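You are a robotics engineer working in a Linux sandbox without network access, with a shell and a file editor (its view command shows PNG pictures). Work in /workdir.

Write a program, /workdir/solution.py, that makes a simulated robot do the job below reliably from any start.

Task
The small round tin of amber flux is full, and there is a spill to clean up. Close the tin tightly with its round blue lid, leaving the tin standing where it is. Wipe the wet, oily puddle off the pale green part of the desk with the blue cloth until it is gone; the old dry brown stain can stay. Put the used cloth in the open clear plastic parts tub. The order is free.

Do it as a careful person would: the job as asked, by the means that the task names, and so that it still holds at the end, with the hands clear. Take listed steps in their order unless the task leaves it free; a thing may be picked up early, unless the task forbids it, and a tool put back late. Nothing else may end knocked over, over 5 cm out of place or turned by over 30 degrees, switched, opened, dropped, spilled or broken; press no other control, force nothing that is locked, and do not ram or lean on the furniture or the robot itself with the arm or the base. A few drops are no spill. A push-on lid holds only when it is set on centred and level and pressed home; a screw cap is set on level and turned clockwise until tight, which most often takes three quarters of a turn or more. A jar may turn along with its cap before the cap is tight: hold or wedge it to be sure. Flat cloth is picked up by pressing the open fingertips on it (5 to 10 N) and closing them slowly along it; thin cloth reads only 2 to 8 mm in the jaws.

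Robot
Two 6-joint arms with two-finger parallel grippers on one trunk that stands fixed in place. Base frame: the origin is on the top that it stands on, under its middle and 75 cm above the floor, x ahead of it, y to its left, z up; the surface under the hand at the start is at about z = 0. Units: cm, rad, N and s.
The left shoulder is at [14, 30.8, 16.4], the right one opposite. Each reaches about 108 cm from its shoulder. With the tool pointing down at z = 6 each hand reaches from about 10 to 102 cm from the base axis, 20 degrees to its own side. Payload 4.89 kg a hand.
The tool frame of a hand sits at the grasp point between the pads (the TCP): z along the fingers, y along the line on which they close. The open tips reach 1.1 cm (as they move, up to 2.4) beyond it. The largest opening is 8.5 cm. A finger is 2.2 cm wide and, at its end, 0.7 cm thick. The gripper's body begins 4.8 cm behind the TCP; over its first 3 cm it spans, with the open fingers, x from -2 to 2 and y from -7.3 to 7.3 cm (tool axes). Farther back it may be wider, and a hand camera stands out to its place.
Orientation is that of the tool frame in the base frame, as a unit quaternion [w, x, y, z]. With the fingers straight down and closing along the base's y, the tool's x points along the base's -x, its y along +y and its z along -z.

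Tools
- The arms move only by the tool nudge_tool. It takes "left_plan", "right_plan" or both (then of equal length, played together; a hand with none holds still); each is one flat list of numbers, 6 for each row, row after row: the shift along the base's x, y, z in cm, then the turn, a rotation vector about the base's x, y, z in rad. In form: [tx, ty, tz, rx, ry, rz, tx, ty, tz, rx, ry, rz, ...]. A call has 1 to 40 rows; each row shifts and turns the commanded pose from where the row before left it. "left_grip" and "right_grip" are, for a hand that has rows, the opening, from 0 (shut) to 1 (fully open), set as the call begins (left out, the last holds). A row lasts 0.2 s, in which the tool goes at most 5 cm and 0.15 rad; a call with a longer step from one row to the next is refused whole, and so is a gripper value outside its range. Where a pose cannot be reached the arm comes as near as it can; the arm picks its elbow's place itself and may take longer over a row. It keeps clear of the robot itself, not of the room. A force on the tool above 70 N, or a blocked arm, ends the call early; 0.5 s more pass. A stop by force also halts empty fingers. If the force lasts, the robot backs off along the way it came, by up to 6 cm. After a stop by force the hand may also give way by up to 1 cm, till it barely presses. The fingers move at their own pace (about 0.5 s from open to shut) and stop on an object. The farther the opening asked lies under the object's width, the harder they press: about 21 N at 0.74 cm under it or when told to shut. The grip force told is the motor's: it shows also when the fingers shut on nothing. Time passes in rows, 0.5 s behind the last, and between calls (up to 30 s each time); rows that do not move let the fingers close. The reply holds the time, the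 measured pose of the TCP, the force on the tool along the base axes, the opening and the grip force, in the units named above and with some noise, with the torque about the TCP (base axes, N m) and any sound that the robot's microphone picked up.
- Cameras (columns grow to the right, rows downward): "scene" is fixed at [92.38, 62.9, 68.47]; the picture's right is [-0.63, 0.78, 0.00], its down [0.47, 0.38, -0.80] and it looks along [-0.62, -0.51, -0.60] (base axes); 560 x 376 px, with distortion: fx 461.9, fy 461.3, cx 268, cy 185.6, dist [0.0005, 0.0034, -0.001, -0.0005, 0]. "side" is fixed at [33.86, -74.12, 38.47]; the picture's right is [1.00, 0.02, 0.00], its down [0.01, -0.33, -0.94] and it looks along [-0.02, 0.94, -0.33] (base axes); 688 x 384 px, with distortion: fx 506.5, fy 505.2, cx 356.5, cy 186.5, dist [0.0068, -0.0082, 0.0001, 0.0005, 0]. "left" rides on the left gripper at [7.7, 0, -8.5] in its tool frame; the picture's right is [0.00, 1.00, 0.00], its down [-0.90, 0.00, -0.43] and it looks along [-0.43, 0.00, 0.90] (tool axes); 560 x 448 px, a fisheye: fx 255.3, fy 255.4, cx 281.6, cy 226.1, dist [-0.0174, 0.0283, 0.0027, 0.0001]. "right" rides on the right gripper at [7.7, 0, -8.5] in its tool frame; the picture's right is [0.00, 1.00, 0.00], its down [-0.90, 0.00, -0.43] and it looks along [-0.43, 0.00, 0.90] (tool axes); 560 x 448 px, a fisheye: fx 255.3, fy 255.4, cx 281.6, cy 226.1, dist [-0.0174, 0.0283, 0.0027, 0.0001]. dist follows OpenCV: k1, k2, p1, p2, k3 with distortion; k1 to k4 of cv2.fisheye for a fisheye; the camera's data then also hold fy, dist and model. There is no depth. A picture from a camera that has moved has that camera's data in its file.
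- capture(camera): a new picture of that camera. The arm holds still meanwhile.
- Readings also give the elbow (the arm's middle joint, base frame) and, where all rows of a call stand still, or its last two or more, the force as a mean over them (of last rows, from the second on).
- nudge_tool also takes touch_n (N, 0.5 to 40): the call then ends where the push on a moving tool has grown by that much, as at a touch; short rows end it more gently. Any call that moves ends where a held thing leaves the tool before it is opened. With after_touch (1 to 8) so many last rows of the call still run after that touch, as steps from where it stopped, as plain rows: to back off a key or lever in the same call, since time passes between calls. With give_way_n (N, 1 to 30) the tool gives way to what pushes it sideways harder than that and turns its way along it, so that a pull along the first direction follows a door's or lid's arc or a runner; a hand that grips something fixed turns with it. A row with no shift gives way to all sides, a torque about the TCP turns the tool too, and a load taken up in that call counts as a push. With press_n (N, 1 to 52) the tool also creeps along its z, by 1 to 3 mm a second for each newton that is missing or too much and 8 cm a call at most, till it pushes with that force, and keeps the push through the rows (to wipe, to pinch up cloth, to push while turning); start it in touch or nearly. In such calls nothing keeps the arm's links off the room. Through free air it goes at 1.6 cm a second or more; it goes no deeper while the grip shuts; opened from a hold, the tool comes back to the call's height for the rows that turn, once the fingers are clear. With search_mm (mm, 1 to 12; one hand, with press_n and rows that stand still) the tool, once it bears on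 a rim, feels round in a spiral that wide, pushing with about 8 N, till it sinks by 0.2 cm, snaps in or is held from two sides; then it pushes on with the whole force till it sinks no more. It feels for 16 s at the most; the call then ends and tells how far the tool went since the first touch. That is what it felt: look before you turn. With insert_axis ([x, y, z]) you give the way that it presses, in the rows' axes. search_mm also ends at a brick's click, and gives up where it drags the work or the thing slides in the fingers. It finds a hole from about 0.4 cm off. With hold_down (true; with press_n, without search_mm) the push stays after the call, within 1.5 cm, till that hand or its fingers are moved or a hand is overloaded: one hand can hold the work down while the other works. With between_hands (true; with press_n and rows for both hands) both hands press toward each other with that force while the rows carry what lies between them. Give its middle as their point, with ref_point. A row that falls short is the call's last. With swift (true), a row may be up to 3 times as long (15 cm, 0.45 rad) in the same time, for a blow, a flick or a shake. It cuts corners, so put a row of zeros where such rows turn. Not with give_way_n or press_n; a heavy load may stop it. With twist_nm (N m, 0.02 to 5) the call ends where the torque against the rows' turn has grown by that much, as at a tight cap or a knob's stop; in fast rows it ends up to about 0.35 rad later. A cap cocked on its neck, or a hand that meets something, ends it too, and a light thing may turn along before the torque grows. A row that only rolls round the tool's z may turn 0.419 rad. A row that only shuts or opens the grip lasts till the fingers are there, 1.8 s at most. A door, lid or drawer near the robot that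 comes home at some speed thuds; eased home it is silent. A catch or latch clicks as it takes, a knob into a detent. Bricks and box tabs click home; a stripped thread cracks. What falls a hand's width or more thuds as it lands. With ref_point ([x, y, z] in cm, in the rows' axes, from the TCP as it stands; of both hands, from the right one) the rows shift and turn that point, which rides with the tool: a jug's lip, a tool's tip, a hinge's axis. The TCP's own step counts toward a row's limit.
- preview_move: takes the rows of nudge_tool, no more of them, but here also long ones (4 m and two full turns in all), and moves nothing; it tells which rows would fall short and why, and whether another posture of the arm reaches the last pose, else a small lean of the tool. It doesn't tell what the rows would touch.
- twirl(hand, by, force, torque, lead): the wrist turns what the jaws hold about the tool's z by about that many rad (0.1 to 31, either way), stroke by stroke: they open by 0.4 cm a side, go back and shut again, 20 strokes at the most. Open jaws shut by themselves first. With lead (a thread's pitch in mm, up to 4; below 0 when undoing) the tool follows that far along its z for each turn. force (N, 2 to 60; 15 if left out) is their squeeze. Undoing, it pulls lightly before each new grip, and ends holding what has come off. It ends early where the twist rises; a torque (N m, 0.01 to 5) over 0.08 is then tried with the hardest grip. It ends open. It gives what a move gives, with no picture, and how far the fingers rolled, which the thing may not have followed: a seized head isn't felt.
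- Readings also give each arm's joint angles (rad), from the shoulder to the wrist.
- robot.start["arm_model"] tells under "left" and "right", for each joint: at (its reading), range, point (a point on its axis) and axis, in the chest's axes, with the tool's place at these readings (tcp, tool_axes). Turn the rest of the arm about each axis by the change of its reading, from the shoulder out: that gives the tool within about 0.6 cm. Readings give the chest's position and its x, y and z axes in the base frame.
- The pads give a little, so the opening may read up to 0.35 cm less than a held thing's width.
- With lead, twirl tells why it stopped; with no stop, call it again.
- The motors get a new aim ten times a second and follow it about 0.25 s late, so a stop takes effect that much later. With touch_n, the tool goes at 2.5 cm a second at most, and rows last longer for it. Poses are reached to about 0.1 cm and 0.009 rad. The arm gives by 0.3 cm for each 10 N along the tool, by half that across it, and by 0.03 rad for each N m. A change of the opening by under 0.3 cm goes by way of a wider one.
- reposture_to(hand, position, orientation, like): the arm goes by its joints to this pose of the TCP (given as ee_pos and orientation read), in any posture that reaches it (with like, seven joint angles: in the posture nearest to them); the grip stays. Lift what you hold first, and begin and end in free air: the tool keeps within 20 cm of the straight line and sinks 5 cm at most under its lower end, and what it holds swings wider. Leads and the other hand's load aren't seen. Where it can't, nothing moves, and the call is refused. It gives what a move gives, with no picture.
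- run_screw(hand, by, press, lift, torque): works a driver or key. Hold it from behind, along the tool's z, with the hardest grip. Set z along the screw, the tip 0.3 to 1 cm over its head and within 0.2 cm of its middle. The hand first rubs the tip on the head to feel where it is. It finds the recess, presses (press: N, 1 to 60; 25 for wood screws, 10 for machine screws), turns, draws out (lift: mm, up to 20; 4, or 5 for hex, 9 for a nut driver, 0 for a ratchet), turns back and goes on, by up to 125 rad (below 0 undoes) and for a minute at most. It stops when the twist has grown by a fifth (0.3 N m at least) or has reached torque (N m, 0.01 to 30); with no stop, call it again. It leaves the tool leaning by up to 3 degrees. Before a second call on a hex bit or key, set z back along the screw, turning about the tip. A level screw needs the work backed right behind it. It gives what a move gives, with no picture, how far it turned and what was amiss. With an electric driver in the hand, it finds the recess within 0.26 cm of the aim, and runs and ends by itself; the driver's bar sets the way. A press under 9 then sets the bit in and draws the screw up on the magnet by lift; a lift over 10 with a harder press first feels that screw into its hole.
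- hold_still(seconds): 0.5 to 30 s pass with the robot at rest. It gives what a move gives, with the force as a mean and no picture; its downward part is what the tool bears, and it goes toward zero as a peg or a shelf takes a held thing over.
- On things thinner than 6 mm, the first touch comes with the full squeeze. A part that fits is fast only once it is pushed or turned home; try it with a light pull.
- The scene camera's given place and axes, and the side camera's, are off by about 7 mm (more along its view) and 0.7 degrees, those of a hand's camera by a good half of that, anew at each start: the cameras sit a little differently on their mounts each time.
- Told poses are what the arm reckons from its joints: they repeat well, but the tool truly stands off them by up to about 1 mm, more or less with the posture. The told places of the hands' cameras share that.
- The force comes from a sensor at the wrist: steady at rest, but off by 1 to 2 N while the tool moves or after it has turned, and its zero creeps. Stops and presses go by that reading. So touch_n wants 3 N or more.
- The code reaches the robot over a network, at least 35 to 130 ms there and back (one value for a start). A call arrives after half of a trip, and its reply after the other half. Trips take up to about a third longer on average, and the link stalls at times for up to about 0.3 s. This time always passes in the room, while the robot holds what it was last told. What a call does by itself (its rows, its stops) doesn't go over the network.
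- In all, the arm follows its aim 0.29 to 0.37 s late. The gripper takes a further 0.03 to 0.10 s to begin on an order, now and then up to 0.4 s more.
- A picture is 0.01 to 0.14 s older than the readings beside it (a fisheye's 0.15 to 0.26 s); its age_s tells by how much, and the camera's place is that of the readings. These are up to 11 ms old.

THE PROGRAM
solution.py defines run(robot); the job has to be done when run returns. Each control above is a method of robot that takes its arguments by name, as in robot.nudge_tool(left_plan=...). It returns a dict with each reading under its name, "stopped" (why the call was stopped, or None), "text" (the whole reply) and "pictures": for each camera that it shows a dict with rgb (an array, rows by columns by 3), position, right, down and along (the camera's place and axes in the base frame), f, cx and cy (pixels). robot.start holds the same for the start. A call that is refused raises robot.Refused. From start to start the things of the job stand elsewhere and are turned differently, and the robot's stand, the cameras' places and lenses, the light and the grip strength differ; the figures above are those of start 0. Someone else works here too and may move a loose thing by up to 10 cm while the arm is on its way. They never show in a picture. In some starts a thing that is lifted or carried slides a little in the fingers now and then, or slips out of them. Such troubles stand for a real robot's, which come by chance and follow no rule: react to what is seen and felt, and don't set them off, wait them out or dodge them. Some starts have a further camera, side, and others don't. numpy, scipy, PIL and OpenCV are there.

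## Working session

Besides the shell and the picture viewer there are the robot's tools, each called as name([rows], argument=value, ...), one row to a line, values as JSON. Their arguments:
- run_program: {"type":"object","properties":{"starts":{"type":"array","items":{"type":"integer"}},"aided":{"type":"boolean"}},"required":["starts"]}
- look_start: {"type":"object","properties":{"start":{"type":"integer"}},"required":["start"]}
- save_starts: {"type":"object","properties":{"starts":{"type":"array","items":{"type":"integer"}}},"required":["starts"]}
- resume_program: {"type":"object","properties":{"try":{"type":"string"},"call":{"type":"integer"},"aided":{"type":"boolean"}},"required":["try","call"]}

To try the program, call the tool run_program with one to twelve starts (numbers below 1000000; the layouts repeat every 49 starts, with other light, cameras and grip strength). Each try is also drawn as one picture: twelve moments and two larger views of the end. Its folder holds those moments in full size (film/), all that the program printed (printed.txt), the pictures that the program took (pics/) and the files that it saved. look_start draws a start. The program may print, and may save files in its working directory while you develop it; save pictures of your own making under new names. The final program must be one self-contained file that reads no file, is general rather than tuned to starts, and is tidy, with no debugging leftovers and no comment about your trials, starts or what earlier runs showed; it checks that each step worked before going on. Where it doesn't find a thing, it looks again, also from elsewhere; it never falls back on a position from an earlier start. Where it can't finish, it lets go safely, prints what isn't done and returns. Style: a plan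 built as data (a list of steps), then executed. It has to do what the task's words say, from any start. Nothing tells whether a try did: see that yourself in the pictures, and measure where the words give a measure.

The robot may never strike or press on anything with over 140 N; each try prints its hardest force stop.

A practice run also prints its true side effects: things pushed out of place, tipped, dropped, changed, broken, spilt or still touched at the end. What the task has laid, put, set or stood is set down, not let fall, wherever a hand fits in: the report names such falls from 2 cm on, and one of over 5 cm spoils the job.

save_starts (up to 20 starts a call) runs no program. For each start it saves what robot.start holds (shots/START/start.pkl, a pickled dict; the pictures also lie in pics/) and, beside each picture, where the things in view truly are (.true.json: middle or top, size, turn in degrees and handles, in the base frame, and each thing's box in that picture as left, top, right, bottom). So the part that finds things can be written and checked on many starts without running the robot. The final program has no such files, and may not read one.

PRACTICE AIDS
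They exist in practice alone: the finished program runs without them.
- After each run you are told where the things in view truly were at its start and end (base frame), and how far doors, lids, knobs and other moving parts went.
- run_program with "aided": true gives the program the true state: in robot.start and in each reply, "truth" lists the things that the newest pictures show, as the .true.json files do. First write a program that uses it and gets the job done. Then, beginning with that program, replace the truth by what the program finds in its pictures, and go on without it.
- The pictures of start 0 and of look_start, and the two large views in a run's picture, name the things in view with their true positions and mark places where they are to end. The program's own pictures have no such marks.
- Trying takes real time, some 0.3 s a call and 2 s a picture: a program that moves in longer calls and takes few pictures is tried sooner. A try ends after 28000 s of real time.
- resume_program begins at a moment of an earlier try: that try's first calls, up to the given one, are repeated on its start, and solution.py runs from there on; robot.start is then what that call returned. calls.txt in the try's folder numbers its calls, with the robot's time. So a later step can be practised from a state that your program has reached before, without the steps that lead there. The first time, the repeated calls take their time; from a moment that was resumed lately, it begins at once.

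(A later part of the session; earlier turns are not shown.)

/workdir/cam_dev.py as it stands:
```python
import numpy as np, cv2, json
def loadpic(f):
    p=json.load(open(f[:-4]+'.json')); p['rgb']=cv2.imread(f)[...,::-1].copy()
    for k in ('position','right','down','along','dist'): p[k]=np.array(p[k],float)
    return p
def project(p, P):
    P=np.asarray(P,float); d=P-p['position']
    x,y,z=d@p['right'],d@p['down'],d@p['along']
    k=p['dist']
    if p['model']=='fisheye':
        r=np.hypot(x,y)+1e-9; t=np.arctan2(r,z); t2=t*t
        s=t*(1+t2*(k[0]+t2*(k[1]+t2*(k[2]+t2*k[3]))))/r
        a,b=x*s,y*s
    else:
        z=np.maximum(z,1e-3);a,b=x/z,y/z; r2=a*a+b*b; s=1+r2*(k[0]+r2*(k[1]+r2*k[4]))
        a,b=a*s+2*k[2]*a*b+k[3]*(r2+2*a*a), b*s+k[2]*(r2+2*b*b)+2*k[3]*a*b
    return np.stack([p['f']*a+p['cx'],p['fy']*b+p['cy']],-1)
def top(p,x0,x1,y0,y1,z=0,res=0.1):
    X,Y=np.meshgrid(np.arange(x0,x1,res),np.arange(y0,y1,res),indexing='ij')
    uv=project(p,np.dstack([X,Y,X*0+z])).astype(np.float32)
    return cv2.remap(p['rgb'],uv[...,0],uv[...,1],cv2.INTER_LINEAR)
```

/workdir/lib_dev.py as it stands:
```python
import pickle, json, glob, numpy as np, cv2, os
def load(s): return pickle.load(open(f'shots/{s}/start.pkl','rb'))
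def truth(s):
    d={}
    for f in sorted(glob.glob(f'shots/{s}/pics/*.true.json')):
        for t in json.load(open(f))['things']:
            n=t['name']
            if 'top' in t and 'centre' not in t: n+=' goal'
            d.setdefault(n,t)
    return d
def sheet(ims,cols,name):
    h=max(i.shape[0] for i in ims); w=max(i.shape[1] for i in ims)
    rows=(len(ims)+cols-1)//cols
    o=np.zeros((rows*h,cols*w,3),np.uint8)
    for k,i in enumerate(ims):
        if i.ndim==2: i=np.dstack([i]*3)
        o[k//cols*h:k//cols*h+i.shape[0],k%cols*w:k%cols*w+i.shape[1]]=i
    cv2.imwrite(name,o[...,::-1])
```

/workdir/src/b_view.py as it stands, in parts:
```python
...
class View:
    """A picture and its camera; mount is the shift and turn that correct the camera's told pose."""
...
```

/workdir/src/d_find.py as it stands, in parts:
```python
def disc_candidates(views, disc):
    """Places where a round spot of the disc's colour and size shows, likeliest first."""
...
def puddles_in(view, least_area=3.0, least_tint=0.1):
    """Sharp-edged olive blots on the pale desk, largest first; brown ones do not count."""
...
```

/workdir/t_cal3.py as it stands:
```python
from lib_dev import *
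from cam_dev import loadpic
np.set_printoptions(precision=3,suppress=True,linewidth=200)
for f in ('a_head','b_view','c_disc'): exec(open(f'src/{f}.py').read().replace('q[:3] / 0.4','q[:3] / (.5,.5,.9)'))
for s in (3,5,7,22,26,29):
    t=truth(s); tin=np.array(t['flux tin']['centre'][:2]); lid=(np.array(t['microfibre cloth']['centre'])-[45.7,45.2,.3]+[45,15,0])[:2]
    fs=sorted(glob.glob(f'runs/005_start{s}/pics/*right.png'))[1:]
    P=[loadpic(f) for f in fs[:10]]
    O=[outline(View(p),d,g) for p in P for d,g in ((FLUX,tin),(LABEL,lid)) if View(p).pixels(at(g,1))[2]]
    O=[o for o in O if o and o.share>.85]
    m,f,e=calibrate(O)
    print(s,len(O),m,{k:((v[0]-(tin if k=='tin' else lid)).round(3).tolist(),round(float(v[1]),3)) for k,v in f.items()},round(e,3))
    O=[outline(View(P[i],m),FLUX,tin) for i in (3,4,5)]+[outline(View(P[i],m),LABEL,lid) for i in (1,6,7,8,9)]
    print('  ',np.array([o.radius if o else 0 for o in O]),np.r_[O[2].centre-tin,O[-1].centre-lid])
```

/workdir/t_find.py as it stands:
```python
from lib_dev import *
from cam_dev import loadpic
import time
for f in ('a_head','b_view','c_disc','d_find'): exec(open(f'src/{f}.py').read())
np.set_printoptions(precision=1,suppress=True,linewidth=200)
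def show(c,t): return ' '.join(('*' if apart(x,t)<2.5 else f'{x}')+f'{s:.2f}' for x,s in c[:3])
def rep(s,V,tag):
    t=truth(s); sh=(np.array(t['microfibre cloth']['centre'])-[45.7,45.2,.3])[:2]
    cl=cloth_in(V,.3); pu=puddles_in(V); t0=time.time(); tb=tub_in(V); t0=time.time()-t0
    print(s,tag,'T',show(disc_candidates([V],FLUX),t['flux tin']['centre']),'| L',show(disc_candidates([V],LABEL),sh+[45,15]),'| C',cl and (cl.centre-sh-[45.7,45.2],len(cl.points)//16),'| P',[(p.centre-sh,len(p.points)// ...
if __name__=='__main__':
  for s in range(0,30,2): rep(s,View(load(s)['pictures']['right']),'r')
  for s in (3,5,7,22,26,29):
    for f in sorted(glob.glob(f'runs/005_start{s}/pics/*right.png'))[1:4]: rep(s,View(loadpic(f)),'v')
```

```bash
cd /workdir && python3 -c "
from lib_dev import *
for s in range(30):
    t=truth(s); st=load(s)
    sh=(np.array(t['microfibre cloth']['centre'])-[45.7,45.2,.3])[:2].round(1)
    print(s,sh,(np.array(t['flux tin']['centre'][:2])-sh).round(1), (np.array(t['flux tin lid']['centre'][:2])-sh).round(1) if 'flux tin lid' in t else None, st['left_ee_pos'],st['right_ee_pos'],list(st['pictures']))
st=load(0); print(st.keys()); print(st['arm_model']); print(st['pictures']['left'].keys())
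for k,v in truth(0).items(): print(k,{a:b for a,b in v.items() if a not in('name','box')})
"
```

```text
0 [0. 0.] [31.1  9.6] [45. 15.] [48.42, 55.84, 24.28] [47.34, 3.18, 25.16] ['scene', 'right', 'left', 'side']
1 [ 0. -5.] [33.5 13. ] [45. 15.] [53.29, 38.91, 29.7] [55.84, -5.61, 31.86] ['scene', 'right', 'left', 'side']
2 [0. 0.] [31.9 10.4] [45. 15.] [49.68, 57.74, 35.06] [47.49, 1.29, 28.49] ['scene', 'right', 'left', 'side']
3 [ 0. -5.] [56.1 17.7] None [61.38, 40.68, 33.42] [55.3, -9.61, 32.08] ['scene', 'right', 'left', 'side']
4 [5. 0.] [14.9 27.2] [45. 15.] [52.29, 60.74, 27.22] [47.16, 5.18, 29.14] ['scene', 'right', 'left', 'side']
5 [5. 0.] [30.9 15.1] None [54.55, 42.97, 25.98] [59.73, -7.77, 25.85] ['scene', 'right', 'left', 'side']
6 [5. 5.] [29.5 17. ] None [46.52, 57.24, 25.02] [47.35, 2.99, 25.85] ['scene', 'right', 'left', 'side']
7 [ 0. -5.] [54.2 24.2] [45. 15.] [52.44, 44.63, 32.86] [47.45, -0.07, 34.27] ['scene', 'right', 'left', 'side']
8 [ 5. -5.] [27.1 14.1] None [53.47, 39.19, 31.94] [55.55, -7.93, 27.38] ['scene', 'right', 'left', 'side']
9 [0. 0.] [32.6 13.3] [45. 15.] [45.95, 47.0, 24.44] [47.28, 3.83, 30.89] ['scene', 'right', 'left', 'side']
10 [0. 0.] [31.1 15.8] None [46.38, 49.32, 34.05] [47.4, -3.07, 28.46] ['scene', 'right', 'left', 'side']
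11 [5. 5.] [29.7 17.7] [45. 15.] [50.75, 55.95, 25.69] [47.05, 6.39, 26.47] ['scene', 'right', 'left', 'side']
12 [ 0. -5.] [18.6 26. ] [45. 15.] [48.21, 52.27, 32.21] [47.49, -0.58, 33.73] ['scene', 'right', 'left', 'side']
13 [0. 0.] [33.1 13. ] [45. 15.] [43.9, 49.44, 29.15] [56.12, -1.6, 24.39] ['scene', 'right', 'left', 'side']
14 [5. 5.] [32.8 11.1] None [46.21, 52.8, 27.63] [38.71, 2.96, 33.01] ['scene', 'right', 'left', 'side']
15 [0. 0.] [29.  15.3] [45. 15.] [46.37, 44.13, 25.46] [47.46, -0.69, 27.21] ['scene', 'right', 'left', 'side']
16 [0. 0.] [35.6 18.4] None [51.45, 53.54, 32.85] [56.03, -3.21, 26.97] ['scene', 'right', 'left', 'side']
17 [0. 0.] [57.5 15.2] [45. 15.] [41.39, 43.17, 31.43] [56.06, -2.07, 24.23] ['scene', 'right', 'left', 'side']
18 [0. 0.] [34.7 17.6] [45. 15.] [50.7, 55.76, 29.86] [56.1, 1.3, 30.2] ['scene', 'right', 'left', 'side']
19 [0. 5.] [55.8 23.9] [45. 15.] [56.42, 56.58, 30.15] [47.13, 5.32, 29.44] ['scene', 'right', 'left', 'side']
20 [0. 0.] [30.2 12.9] None [42.28, 42.09, 35.16] [56.09, -3.39, 31.75] ['scene', 'right', 'left', 'side']
21 [ 0. -5.] [35.2 27.9] [45. 15.] [52.84, 52.29, 24.82] [47.37, 1.76, 28.25] ['scene', 'right', 'left', 'side']
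22 [5. 0.] [13.6 27. ] [45. 15.] [31.21, 74.96, 32.45] [56.15, -0.29, 30.36] ['scene', 'right', 'left', 'side']
23 [0. 0.] [54.3 18. ] None [50.05, 53.86, 28.03] [55.7, -6.48, 33.43] ['scene', 'right', 'left', 'side']
24 [0. 0.] [37.7 14.6] [45. 15.] [50.1, 50.16, 34.58] [56.0, -1.91, 26.43] ['scene', 'right', 'left', 'side']
25 [ 5. -5.] [14.9 25.8] [45. 15.] [52.04, 45.65, 26.69] [56.09, -0.23, 30.57] ['scene', 'right', 'left', 'side']
26 [5. 0.] [14.9  4.6] None [45.2, 46.42, 26.62] [56.05, -4.1, 26.04] ['scene', 'right', 'left', 'side']
27 [0. 0.] [51.5 16.7] [45. 15.] [53.29, 57.57, 30.19] [47.5, -1.4, 29.39] ['scene', 'right', 'left', 'side']
28 [0. 0.] [32.  14.3] None [50.14, 49.76, 24.32] [55.9, -4.25, 32.5] ['scene', 'right', 'left', 'side']
29 [0. 0.] [14.8 27. ] [45. 15.] [41.05, 59.73, 24.93] [47.37, 3.27, 29.31] ['scene', 'right', 'left', 'side']
dict_keys(['stopped', 'text', 'clock', 'left_ee_pos', 'left_orientation', 'left_wrist_force', 'left_torque', 'left_width', 'left_grasp_force', 'left_joint angles', 'left_elbow', 'right_ee_pos', 'right_orientation', 'right_wrist_force', 'right_torque', 'right_width', 'right_grasp_force', 'right_joint angles', 'right_elbow', 'chest position', 'chest axes', 'pictures', 'arm_model'])
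{'left': {'at': [-0.62029, -0.12531, 0.0, 1.95617, 1.83085, 1.57115, -0.62012], 'range': [[-2.96706, 2.96706], [-1.65806, 1.95477], [0.0, 0.0], [0.03491, 2.86234], [-1.15192, 4.76475], [-2.96706, 2.96706], [-3.05433, 3.05433]], 'point': [[6.0, 42.0, 0.0], [14.02, 30.77, 0.0], [14.02, 30.77, 0.0], [2.08, 38.34, 42.17], [32.91, 60.36, 32.09], [40.29, 50.03, 32.09], [48.43, 55.84, 22.09]], 'axis': [[0.0, 0.0, -1.0], [-0.5813, 0.8137, 0.0], [0.0, 0.0, 0.0], [-0.5813, 0.8137, 0.0], [0.5813, -0.8137, 0.0], [0.8137, 0.5813, 0.0], [0.0002, -0.0002, 1.0]], 'slides': [False, False, False, False, False, False, False], 'tcp': [48.42, 55.85, 7.88], 'tool_axes': [[-1.0, -0.0001, 0.0002], [-0.0001, 1.0, 0.0002], [-0.0002, 0.0002, -1.0]]}, 'right': {'at': [0.60929, 0.27088, 0.0, 1.50535, 1.7764, 1.57097, 0.6079], 'range': [[-2.96706, 2.96706], [-1.65806, 1.95477], [0.0, 0.0], [0.03491, 2.86234], [-1.15192, 4.76475], [-2.96706, 2.96706], [-3.05433, 3.05433]], 'point': [[6.0, -42.0, 0.0], [-1.9, -30.68, 0.0], [-1.9, -30.68, 0.0], [14.93, -34.92, 40.95], [46.4, -12.96, 32.96], [39.13, -2.54, 32.96], [47.33, 3.18, 22.96]], 'axis': [[0.0, 0.0, 1.0], [-0.5723, 0.8201, 0.0], [0.0, 0.0, 0.0], [-0.5723, 0.8201, 0.0], [0.5723, -0.8201, 0.0], [-0.8201, -0.5723, -0.0003], [0.0003, 0.0, -1.0]], 'slides': [False, False, False, False, False, False, False], 'tcp': [47.34, 3.18, 8.76], 'tool_axes': [[-1.0, -0.0014, -0.0003], [-0.0014, 1.0, 0.0], [0.0003, 0.0, -1.0]]}}
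dict_keys(['position', 'right', 'down', 'along', 'f', 'cx', 'cy', 'fy', 'dist', 'model', 'age_s', 'rgb'])
flux tin {'centre': [31.1, 9.6, 0.9], 'size': [4.8, 4.8, 1.7], 'yaw': -104.0, 'tilt': 0, 'foot_top_z': [0.0, 1.7]}
microfibre cloth {'centre': [45.7, 45.2, 0.3], 'corners': [[35.4, 54.8, 0.3], [36.2, 34.4, 0.4], [56.8, 35.2, 0.3], [56.0, 55.6, 0.3]], 'top_z': 0.4, 'own_corners': [[56.8, 35.2, 0.3], [56.0, 55.6, 0.3], [35.4, 54.8, 0.3], [36.2, 34.4, 0.4]], 'lies_open': 1.0}
clear parts tub goal {'top': [41.8, -13.9, 1.6], 'size': [10.0, 19.0], 'yaw': 125.0}
black pen {'centre': [45.7, 4.0, 0.8], 'size': [12.1, 1.2, 1.0], 'yaw': 55.0, 'tilt': 0, 'foot_top_z': [0.3, 1.3]}
white power bank {'centre': [52.9, 6.5, 1.3], 'size': [9.2, 2.8, 1.9], 'yaw': 34.0, 'tilt': 0, 'foot_top_z': [0.3, 2.2]}
pink plastic hook {'centre': [41.4, -3.8, 0.7], 'size': [4.0, 1.6, 0.7], 'yaw': -120.0, 'tilt': 0, 'foot_top_z': [0.3, 1.0]}
black plastic cap {'centre': [56.7, -3.7, 0.9], 'size': [3.0, 2.2, 1.1], 'yaw': 45.0, 'tilt': 0, 'foot_top_z': [0.3, 1.4]}
spare slide switch {'centre': [47.8, -10.2, 2.0], 'size': [2.6, 1.2, 0.7], 'yaw': 33.0, 'tilt': 0, 'foot_top_z': [1.6, 2.3]}
precision screwdriver {'centre': [50.8, -9.4, 0.9], 'size': [14.3, 1.2, 1.1], 'yaw': 61.0, 'tilt': 0, 'foot_top_z': [0.3, 1.4]}
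soldering iron button {'centre': [30.4, -1.8, 4.4], 'handles': [[30.4, -1.8, 4.5]], 'moves': 'slides', 'axis': [0.0, 0.0, -1.0], 'now': -0.0, 'shut_open': [0.0, 0.1]}
flux tin lid {'centre': [45.0, 15.0, 0.3], 'size': [5.1, 5.1, 0.7], 'yaw': 90.0, 'tilt': 0, 'foot_top_z': [0.0, 0.7]}
pink pull tab {'centre': [40.3, -9.8, 1.8], 'size': [7.8, 1.8, 0.3], 'yaw': -144.0, 'tilt': 0, 'foot_top_z': [1.6, 1.9]}
clear parts tub {'centre': [41.9, -13.8, 4.1], 'size': [12.8, 22.1, 5.3], 'yaw': 125.0, 'tilt': 0, 'foot_top_z': [1.4, 6.7]}
cordless soldering iron {'centre': [30.4, 0.0, 3.4], 'size': [17.2, 2.0, 1.8], 'yaw': 90.0, 'tilt': 0, 'foot_top_z': [2.5, 4.3]}
patterned trimmer body {'centre': [41.6, -14.1, 2.7], 'size': [10.2, 3.7, 2.2], 'yaw': -169.0, 'tilt': 1, 'foot_top_z': [1.5, 3.8]}
soldering iron stand {'centre': [30.4, -2.8, 2.0], 'size': [9.6, 5.6, 3.4], 'yaw': 90.0, 'tilt': 0, 'foot_top_z': [0.3, 3.7]}
```

```bash
cd /workdir && sed -n '/^def run/,$p' runs/005_start3/solution.py; sed -n '/^def run/,$p' runs/004_start4/solution.py; python3 -c "
from lib_dev import *
ims=[]
for s in (7,22):
    fs=sorted(glob.glob(f'runs/005_start{s}/pics/*right.png'))
    for i in (4,6,9,10,11,12): ims.append(cv2.imread(fs[i])[...,::-1])
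sheet([cv2.resize(i,None,fx=.8,fy=.8,interpolation=cv2.INTER_AREA) for i in ims],3,'v/recall.png')
"
```

```text
def run(robot):
    r = R(robot)
    h='right'
    def T(tag):
        print('TRUTH', tag, {k:(r.truth[k]['centre'], r.truth[k].get('tilt')) for k in ('flux tin','flux tin lid','microfibre cloth') if k in r.truth})
    T('start')
    r.go('left', [14, 84, 35], down(1.1))
    r.go(h, [47, -10, 28], down()); r.cap(h)
    r.go(h, [47, 18, 28], down()); r.cap(h)
    r.go(h, [30, 14, 28], down()); r.cap(h); r.cap('scene'); T('survey')
    tin = np.array(r.truth['flux tin']['centre']); lid = np.array(r.truth['flux tin lid']['centre'])
    for yaw,z in ((0.9,14),(-0.9,14),(0,8)):
        r.go(h, [tin[0], tin[1], z], down(yaw)); r.cap(h); T('tin')
    r.go(h, [tin[0], tin[1], 14], down())
    for yaw,z in ((0.9,14),(-0.9,14),(0,6)):
        r.go(h, [lid[0], lid[1], z], down(yaw)); r.cap(h); T('lid')
        lid = np.array(r.truth['flux tin lid']['centre'])
    r.go(h, [lid[0], lid[1], 2.6], down(), grip=0.8)
    r.go(h, [lid[0], lid[1], 0.0], down(), step=0.2, touch_n=4)
    r.nudge(h, [[0,0,0.4,0,0,0],[0]*6])
    r.nudge(h, [[0]*6]*3, grip=0.5); r.cap(h); T('grip')
    r.nudge(h, [[0,0,1,0,0,0]]*5); r.cap(h); T('lift')
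    r.go(h, [tin[0], tin[1], 7], down()); r.cap(h); T('over')
    for k,(dx,dy) in enumerate([(0.5,0),(0,0.5),(0.35,0),(0,0.35),(0.25,0),(0,0.25),(0.15,0),(0,0)]):
        tin = np.array(r.truth['flux tin']['centre']); l = np.array(r.truth['flux tin lid']['centre'])
        p = r.pos(h)+tin-l+[dx,dy,0]
        r.go(h, [p[0], p[1], 4.2], down())
        r.nudge(h, [[0,0,-.15,0,0,0]]*6, touch_n=3)
        rep=r.nudge(h, [[0]*6]*8, press_n=15); r.cap(h); T(('press',dx,dy))
        if 'snap' in rep['text']: break
        r.nudge(h, [[0,0,.4,0,0,0]]*2); r.cap(h); T('up')
    r.nudge(h, [[0]*6]*3, grip=0.75)
    r.nudge(h, [[0,0,1,0,0,0]]*5); r.cap(h); T('end')
def run(robot):
    r = R(robot)
    c = np.array(r.truth['microfibre cloth']['centre']); tub=np.array(r.truth['clear parts tub']['centre'])
    pud = c + [-1.9, -19.8, -0.3]
    r.go('right', [45, -50, 35], down())
    h='left'
    def see():
        r.cap(h); r.cap('scene'); r.cap('side'); print(r.truth['microfibre cloth'])
    r.go(h, [c[0], c[1], 4], down(), grip=0.8)
    r.go(h, [c[0], c[1], 0], down(), step=0.4, touch_n=3)
    r.nudge(h, [[0]*6]*5, press_n=7); r.cap(h)
    for g in (0.6,0.4,0.2,0.0):
        r.nudge(h, [[0]*6]*3, press_n=7, grip=g)
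    see()
    r.nudge(h, [[0,0,2,0,0,0]]*9); see()
    r.go(h, [pud[0], pud[1], 20], down()); see()
    r.go(h, [pud[0], pud[1], 5], down(), step=2); see()
    r.go(h, [pud[0], pud[1], 0], down(), step=0.4, touch_n=3); see()
    rows=[]; last=np.zeros(2)
    for i in range(1,40):
        a=i*2*np.pi/13; rad=min(2.5,i*0.3); p=rad*np.array([np.cos(a),np.sin(a)]); rows.append([*(p-last),0,0,0,0]); last=p
    r.nudge(h, rows, press_n=6); see()
    r.nudge(h, [[0,0,2,0,0,0]]*10); see()
    r.go(h, [tub[0], tub[1], 25], down()); see()
    r.go(h, [tub[0], tub[1], 9], down(), step=1); see()
    r.nudge(h, [[0]*6]*4, grip=0.5); see()
    r.nudge(h, [[0,0,2,0,0,0]]*8); see()
```

View /workdir/v/recall.png

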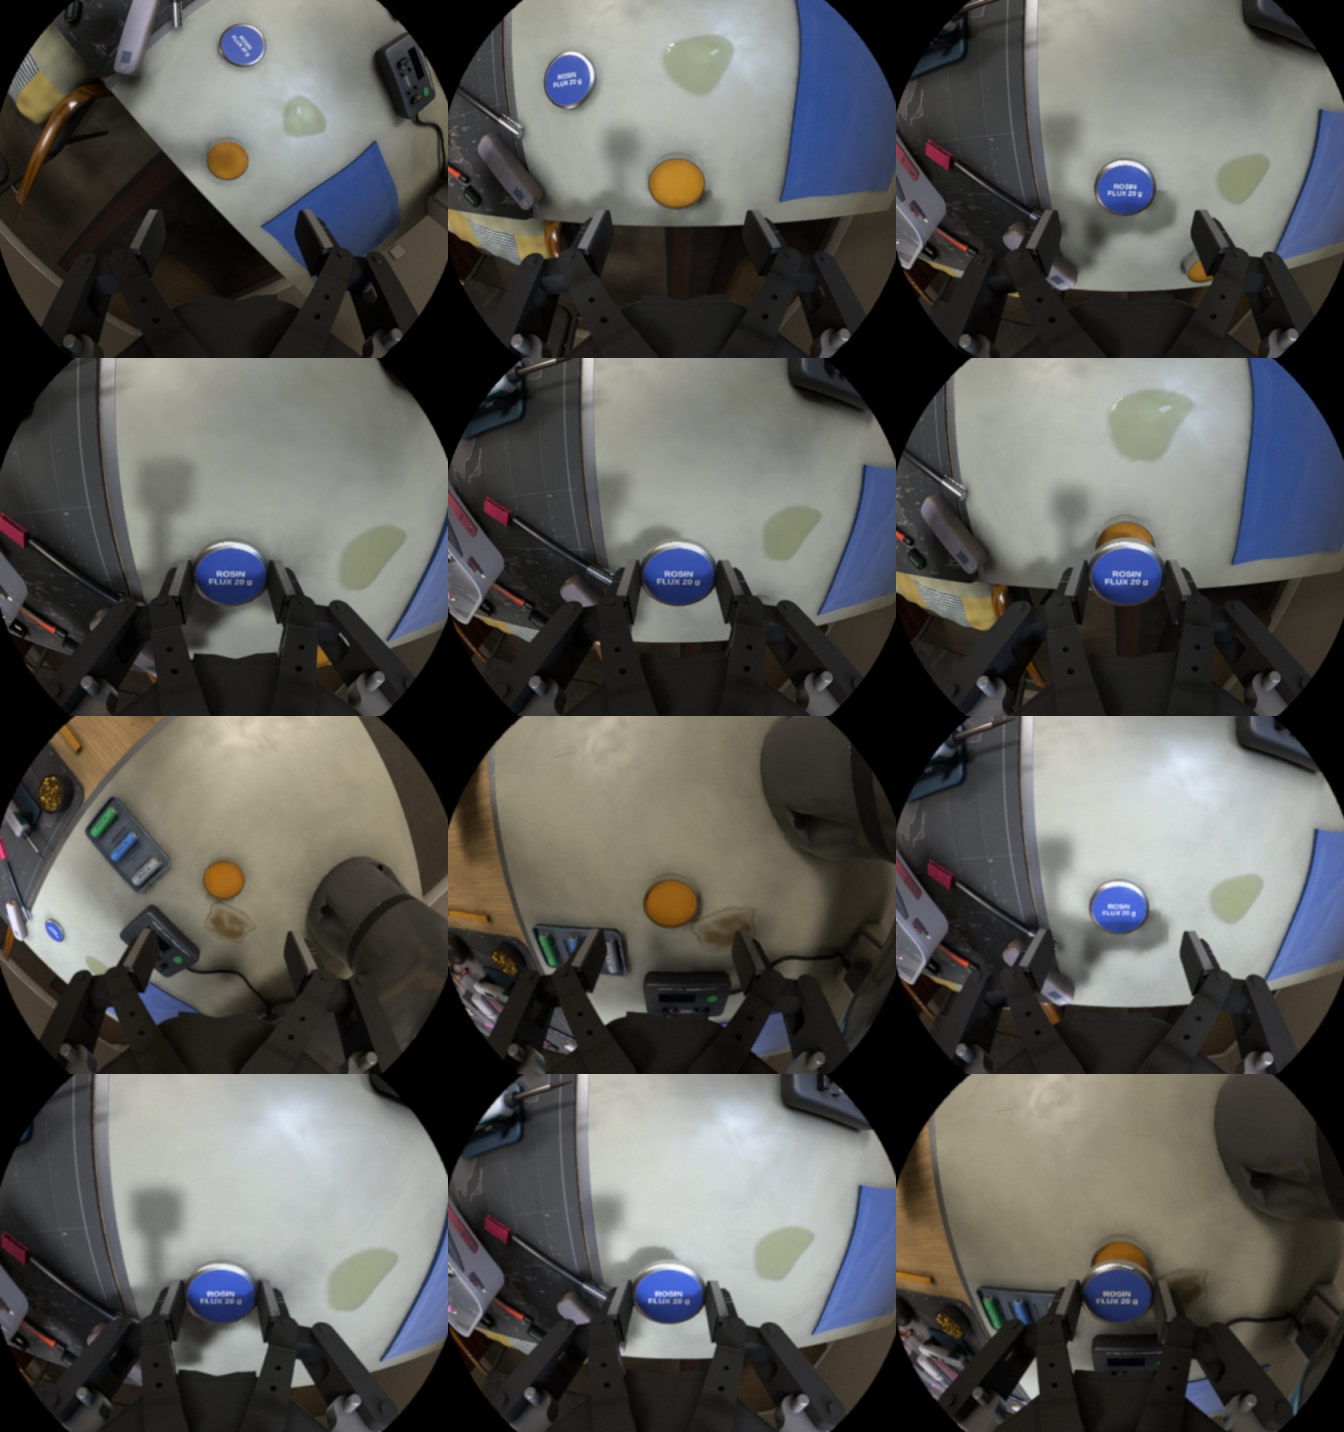

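```bash
cd /workdir && cat > t_scene.py <<'E'
from t_find import *
for s in range(30):
    t=truth(s); sh=(np.array(t['microfibre cloth']['centre'])-[45.7,45.2,.3])[:2]
    P=load(s)['pictures']
    print(s,np.array(t['flux tin']['centre'][:2]),' | '.join(c+' '+show(disc_candidates([View(P[c])],FLUX)[:2],t['flux tin']['centre']) for c in ('scene','side','right','left')),'P',[(p.centre-sh,len(p.points)//25) for p in puddles_in(View(P['scene']))])
E
python3 t_scene.py; python3 -c "
from lib_dev import *
ims=[]
for s in (4,12,21,22,25,26,29,3,19):
    ims.append(load(s)['pictures']['scene']['rgb'])
sheet(ims,3,'v/scenes.png')
"
```

```text
0 [31.1  9.6] scene *0.77 [ 17.2 -37. ]0.24 | side *0.33 [ 17.8 -16.8]0.21 | right  | left  P [(array([43.2, 25. ]), 16)]
1 [33.5  8. ] scene *0.96 [ 22.8 -35.5]0.35 | side *1.02 | right [62.2 -6.5]0.30 [74.5 -6.8]0.22 | left *0.98 P [(array([43.1, 25.8]), 16)]
2 [31.9 10.4] scene  | side *0.88 [ 24.  -30.8]0.63 | right  | left *1.05 P [(array([43.5, 24.7]), 16)]
3 [56.1 12.7] scene [ 24.8 -35.2]0.65 | side *0.83 [  2.2 -42.2]0.29 | right *0.92 | left *0.80 P [(array([43.6, 26.3]), 15)]
4 [19.9 27.2] scene *0.80 [ 29.5 -29.5]0.21 | side [  3.2 -40. ]0.61 *0.61 | right  | left  P [(array([44.5, 26.5]), 16)]
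5 [35.9 15.1] scene  | side *0.81 [ 26.2 -15.5]0.30 | right *0.71 [ 74.2 -10.2]0.28 | left *0.95 P []
6 [34.5 22. ] scene *0.68 | side *0.82 | right *0.40 | left *1.05 P [(array([42.9, 26.1]), 15)]
7 [54.2 19.2] scene *0.79 [ 10.5 -46.2]0.25 | side *0.91 [ 24.2 -36. ]0.61 | right *1.15 [61.5 -4.5]0.24 | left *1.16 P [(array([44. , 26.1]), 15)]
8 [32.1  9.1] scene *0.76 [ 27.5 -35. ]0.55 | side *0.72 | right *0.54 [66.8 -7.5]0.30 | left *0.87 P []
9 [32.6 13.3] scene [ 25.  -30.8]0.23 | side *0.90 | right  | left *1.08 P [(array([43.9, 26.2]), 16)]
10 [31.1 15.8] scene *0.47 [ 25.  -29.8]0.37 | side [27.2 15.2]0.80 [  2.  -41.5]0.25 | right *0.30 [75.2 -2. ]0.25 | left *1.03 P [(array([45.5, 26.6]), 15)]
11 [34.7 22.7] scene [38.2 22.2]0.97 [ 32.2 -25. ]0.43 | side *0.88 | right  | left *1.04 P [(array([47.1, 25.2]), 15)]
12 [18.6 21. ] scene [22.2 20.2]0.92 [ 27.2 -35.8]0.28 | side *0.76 [ 15.2 -30. ]0.35 | right  | left  P [(array([46.7, 25.3]), 14)]
13 [33.1 13. ] scene *0.46 | side [30.5 12.5]0.58 [  2.2 -50. ]0.24 | right  | left *1.05 P []
14 [37.8 16.1] scene *0.63 [ 28.2 -25.5]0.20 | side *0.56 [  6.8 -50. ]0.47 | right *0.97 | left *1.13 P [(array([43.2, 26.7]), 15)]
15 [29.  15.3] scene *0.96 [ 23.8 -29.8]0.44 | side *0.87 | right  | left *0.98 P []
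16 [35.6 18.4] scene *0.25 | side [22.5 -0.8]0.87 [35.8 21.8]0.53 | right *0.64 [75.8 -1.8]0.24 | left *1.03 P []
17 [57.5 15.2] scene *0.56 | side *0.90 [  2.  -40.2]0.51 | right *0.94 | left *0.35 P []
18 [34.7 17.6] scene  | side *0.82 [ 26.8 -31.2]0.48 | right  | left *1.10 P []
19 [55.8 28.9] scene *0.90 [ 24.2 -26. ]0.82 | side *0.71 [ 23.2 -22. ]0.31 | right *1.13 | left *1.08 P [(array([43.4, 26.7]), 16)]
20 [30.2 12.9] scene [ 21.2 -29.5]0.31 | side *0.90 [ 23.2 -30.8]0.59 | right *0.49 [74.5 -1.2]0.25 | left *0.99 P []
21 [35.2 22.9] scene *0.97 | side *0.58 [ 13.5 -50. ]0.27 | right *0.66 | left *0.95 P [(array([44.6, 26.3]), 16)]
22 [18.6 27. ] scene  | side *0.60 [  6.2 -43.8]0.48 | right [67.5 -1.2]0.34 | left  P []
23 [54.3 18. ] scene *0.56 [ 17. -36.]0.40 | side *0.86 | right *1.05 [74.5 -2.8]0.24 | left *1.09 P [(array([45.4, 24.8]), 15)]
24 [37.7 14.6] scene  | side *0.97 [ 25.8 -30.8]0.36 | right  | left *1.11 P [(array([46.6, 26.2]), 15)]
25 [19.9 20.8] scene *0.89 | side [18.8 23.2]0.67 | right  | left  P [(array([42.4, 25.3]), 16)]
26 [19.9  4.6] scene  | side *0.43 [ 31.2 -30.2]0.27 | right [73.2 -9. ]0.23 | left  P [(array([44.5, 26.6]), 16)]
27 [51.5 16.7] scene *0.51 | side *0.91 | right *1.14 | left *1.04 P []
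28 [32.  14.3] scene *0.88 [ 24.  -30.8]0.23 | side *0.68 [  6.2 -49.8]0.40 | right *0.34 [74.5 -2.2]0.22 | left  P [(array([44.5, 26.2]), 15)]
29 [14.8 27. ] scene *0.93 [ 24.2 -30.8]0.52 | side *0.82 | right  | left  P [(array([44.7, 25.2]), 14)]
```

View /workdir/v/scenes.png

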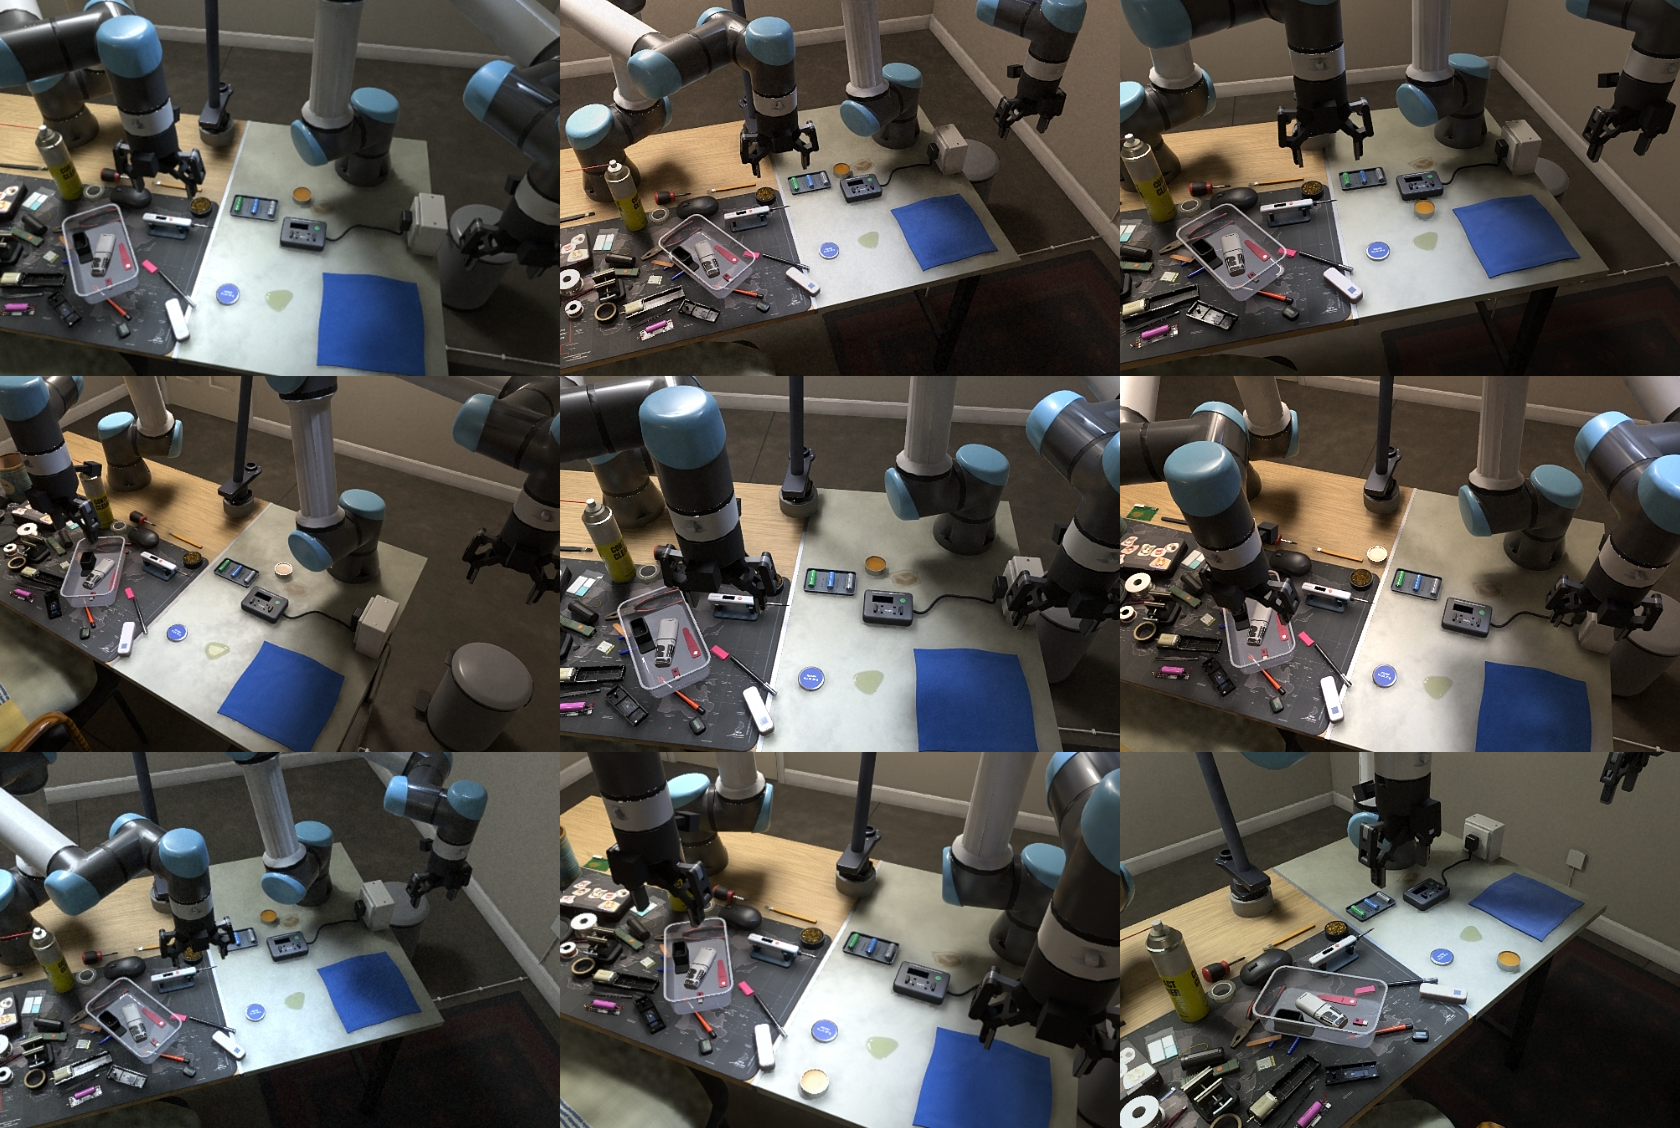

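```bash
cd /workdir && python3 t_cal3.py; cat runs/006_start18/printed.txt | cut -c1-260 | head -60; sed -n '/^def run/,$p' runs/006_start18/solution.py; cat runs/006_start18/calls.txt | tr '\n' ';' | cut -c1-1500
```

```text
3 14 [ 0.324  0.232  0.145 -0.012 -0.004  0.007] {'lid': ([-0.07, -0.058], 2.208), 'tin': ([-0.067, -0.031], 2.287)} 0.087
   [2.279 2.296 2.306 2.177 2.216 2.201 2.221 2.237] [-0.105 -0.038 -0.015 -0.018]
5 11 [ 0.317 -0.17   0.241 -0.003 -0.007  0.007] {'tin': ([0.01, 0.12], 2.241), 'lid': ([0.089, 0.123], 2.227)} 0.087
   [2.267 2.267 2.292 2.181 2.22  2.209 2.229 2.25 ] [0.005 0.135 0.086 0.14 ]
7 14 [-0.348  0.249 -0.646  0.     0.002 -0.003] {'tin': ([-0.079, 0.017], 2.252), 'lid': ([-0.052, 0.037], 2.192)} 0.063
   [2.242 2.267 2.279 2.165 2.198 2.189 2.199 2.223] [-0.093  0.043 -0.014  0.041]
22 8 [ 0.243 -0.002 -0.975 -0.001 -0.     0.   ] {'lid': ([0.032, 0.008], 2.18), 'tin': ([-0.05, 0.056], 2.224)} 0.055
   [2.226 2.21  2.234 2.164 2.181 2.181 2.183 2.189] [-0.048  0.035  0.022  0.032]
26 9 [ 0.241  0.086 -0.391  0.007 -0.006  0.005] {'lid': ([0.137, 0.21], 2.171), 'tin': ([0.083, 0.228], 2.188)} 0.042
   [2.224 2.188 2.19  2.159 2.184 2.166 2.167 2.177] [0.048 0.273 0.158 0.176]
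29 11 [ 0.213 -0.221  0.705 -0.004  0.008 -0.   ] {'lid': ([-0.027, 0.048], 2.201), 'tin': ([-0.11, 0.04], 2.252)} 0.102
   [2.26  2.265 2.292 2.178 2.201 2.203 2.22  2.249] [-0.113  0.033 -0.005  0.051]
('above', 0.3) tin [34.7 17.6  0.9] lid-tin [0.3 0.1 1.3] tilt 1 tcp [34.98 17.66  3.91] 
  5N tin [34.7 17.6  0.9] lid-tin [0.3 0.1 1.1] tilt 1 tcp [35.01 17.66  3.73] 
  15N tin [34.7 17.6  0.8] lid-tin [0.4 0.  1.1] tilt 5 tcp [35.03 17.61  3.62] 
('above', 0.22) tin [35.1 17.3  0.9] lid-tin [0.3 0.  1.3] tilt 0 tcp [35.32 17.25  3.99] 
  5N tin [35.1 17.3  0.9] lid-tin [ 0.3 -0.1  1.1] tilt 0 tcp [35.34 17.24  3.75] 
  15N tin [35.1 17.3  0.8] lid-tin [ 0.4 -0.1  1.1] tilt 5 tcp [35.43 17.19  3.65] 
('above', 0.15) tin [35.  17.3  0.9] lid-tin [0.1 0.  1.3] tilt 1 tcp [35.08 17.33  3.96] 
  5N tin [35.  17.3  0.9] lid-tin [0.2 0.  1.1] tilt 1 tcp [35.11 17.33  3.79] 
  15N tin [35.  17.3  0.8] lid-tin [0.2 0.  1.1] tilt 7 tcp [35.17 17.29  3.63] 
('above', 0.08) tin [44.6 15.   2.7] lid-tin [0.2 0.  1.1] tilt 8 tcp [44.79 15.01  3.98] 
  5N tin [44.6 15.   0.9] lid-tin [0.2 0.  1.4] tilt 8 tcp [44.75 15.04  2.5 ] 
  15N tin [44.7 15.   0.9] lid-tin [0.1 0.  1. ] tilt 8 tcp [44.78 15.04  2.07] 
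('above', 0) tin [44.6 14.9  0.9] lid-tin [0.  0.  3.1] tilt 13 tcp [44.69 14.89  4.06] 
  5N tin [44.6 14.9  0.9] lid-tin [ 0.1 -0.1  1.6] tilt 12 tcp [44.8  14.83  2.63] 
  15N tin [44.7 14.9  0.9] lid-tin [0.  0.  1.1] tilt 2 tcp [44.78 14.88  2.14] 
def run(robot):
    r = R(robot)
    h='left'
    key=round(robot.start['left_ee_pos'][0],2)
    mode={50.7:('d',1,0),50.1:('d',0,1),50.14:('d',-1,0),51.45:('h',0,1)}[key]
    def S():
        r.cap(h); return np.array(r.truth['flux tin']['centre']), np.array(r.truth['flux tin lid']['centre'])
    def T(tag,rep=None):
        t,l=S(); print(tag, 'tin',t,'lid-tin',(l-t).round(2),'tilt',r.truth['flux tin lid']['tilt'],'tcp',r.pos(h), 'SNAP' if rep and 'snap' in rep['text'] else '')
    r.go('right', [47, -25, 32], down())
    r.go(h, [42, 15, 14], down(), grip=0.8)
    tin,home=S()
    for off in ((0.3,0.22,0.15,0.08,0) if mode[0]=='d' else (0.35,0.25,0.15,0)):
        tin,lid=S()
        r.go(h, [lid[0], lid[1], 2.6], down(), grip=0.8)
        r.go(h, [lid[0], lid[1], 0.0], down(), step=0.2, touch_n=4)
        r.nudge(h, [[0,0,0.4,0,0,0],[0]*6])
        r.nudge(h, [[0]*6]*3, grip=0.0)
        z0=r.pos(h)[2]
        r.nudge(h, [[0,0,1,0,0,0]]*3)
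        r.go(h, [tin[0], tin[1], 5], down())
        tin,l=S()
        p = r.pos(h)+tin-l+[off*mode[1],off*mode[2],0]
        if mode[0]=='d':
            r.go(h, [p[0], p[1], 4.2], down()); r.go(h, [p[0], p[1], 4.0], down()); T(('above',off))
            r.nudge(h, [[0,0,-.1,0,0,0]]*6, touch_n=3)
            rep=r.nudge(h, [[0]*6]*6, press_n=5); T('  5N',rep)
        else:
            a=0.15; ref=[0,0,-z0]
            r.go(h, [p[0]+0.5, p[1], 4.6], down())
            r.nudge(h, [[0,0,0,0,a/2,0]]*2, ref_point=ref); T(('tilted',off))
            r.nudge(h, [[0,0,-(4.6-z0-1.85)/3,0,0,0]]*3); T('  low')
            r.nudge(h, [[-0.2,0,0,0,0,0]]*3); T('  hook')
            r.nudge(h, [[-0.1,0,-0.05,0,0,0]]*2); T('  hook2')
            rep=r.nudge(h, [[0,0,-0.01,0,-a/4,0]]*4, ref_point=[2.3,0,-z0-0.3]); T('  level',rep)
        rep=r.nudge(h, [[0]*6]*8, press_n=15); T('  15N',rep)
        if 'snap' in rep['text']: break
        if np.linalg.norm((S()[1]-S()[0])[:2])<0.15 and r.truth['flux tin lid']['centre'][2]<1.85:
            rep=r.nudge(h, [[0]*6]*8, press_n=30); T('  30N',rep); break
        r.nudge(h, [[0,0,.5,0,0,0]]*4)
        r.go(h, [home[0], home[1], 5], down())
        r.go(h, [home[0], home[1], 1.5], down(), step=.4, touch_n=4)
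        r.nudge(h, [[0]*6]*2, grip=0.8)
        r.nudge(h, [[0,0,1,0,0,0]]*3)
    r.nudge(h, [[0]*6]*3, grip=0.75)
    r.nudge(h, [[0,0,1,0,0,0]]*5)
1 2.1 s nudge_tool;2 5.2 s nudge_tool;3 5.3 s capture;4 5.4 s capture;5 6.7 s nudge_tool;6 8.7 s nudge_tool;7 9.8 s nudge_tool;8 11.3 s nudge_tool;9 12.6 s nudge_tool;10 13.9 s nudge_tool;11 14.0 s capture;12 14.9 s nudge_tool;13 15.8 s nudge_tool;14 15.9 s capture;15 17.4 s nudge_tool;16 19.3 s nudge_tool;17 19.4 s capture;18 21.7 s nudge_tool;19 21.8 s capture;20 21.9 s capture;21 22.0 s capture;22 23.5 s nudge_tool;23 25.0 s nudge_tool;24 27.5 s nudge_tool;25 28.8 s nudge_tool;26 30.1 s nudge_tool;27 30.2 s capture;28 31.1 s nudge_tool;29 33.1 s nudge_tool;30 34.2 s nudge_tool;31 35.7 s nudge_tool;32 37.0 s nudge_tool;33 38.4 s nudge_tool;34 38.5 s capture;35 39.4 s nudge_tool;36 40.3 s nudge_tool;37 40.4 s capture;38 42.0 s nudge_tool;39 43.9 s nudge_tool;40 44.0 s capture;41 46.3 s nudge_tool;42 46.4 s capture;43 46.5 s capture;44 46.6 s capture;45 48.2 s nudge_tool;46 49.5 s nudge_tool;47 51.9 s nudge_tool;48 53.2 s nudge_tool;49 54.5 s nudge_tool;50 54.6 s capture;51 55.5 s nudge_tool;52 57.4 s nudge_tool;53 58.5 s nudge_tool;54 60.0 s nudge_tool;55 61.3 s nudge_tool;56 62.6 s nudge_tool;57 62.7 s capture;58 63.7 s nudge_tool;59 64.6 s nudge_tool;60 64.7 s capture;61 66.0 s nudge_tool;62 68.0 s nudge_tool;63 68.0 s capture;64 70.3 s nudge_tool;65 70.5 s capture;66 70.5 s capture;67 70.6 s capture;68 72.2 s nudge_tool;69 73.5 s nudge_tool;70 75.2 s nudge_tool;71 76.5 s nudge_tool;72 77.8 s nudge_tool;73 77.9 s capture;74 79.0 s nudge_tool;75 81.1 s nudge_tool;76 82.2 s 
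```

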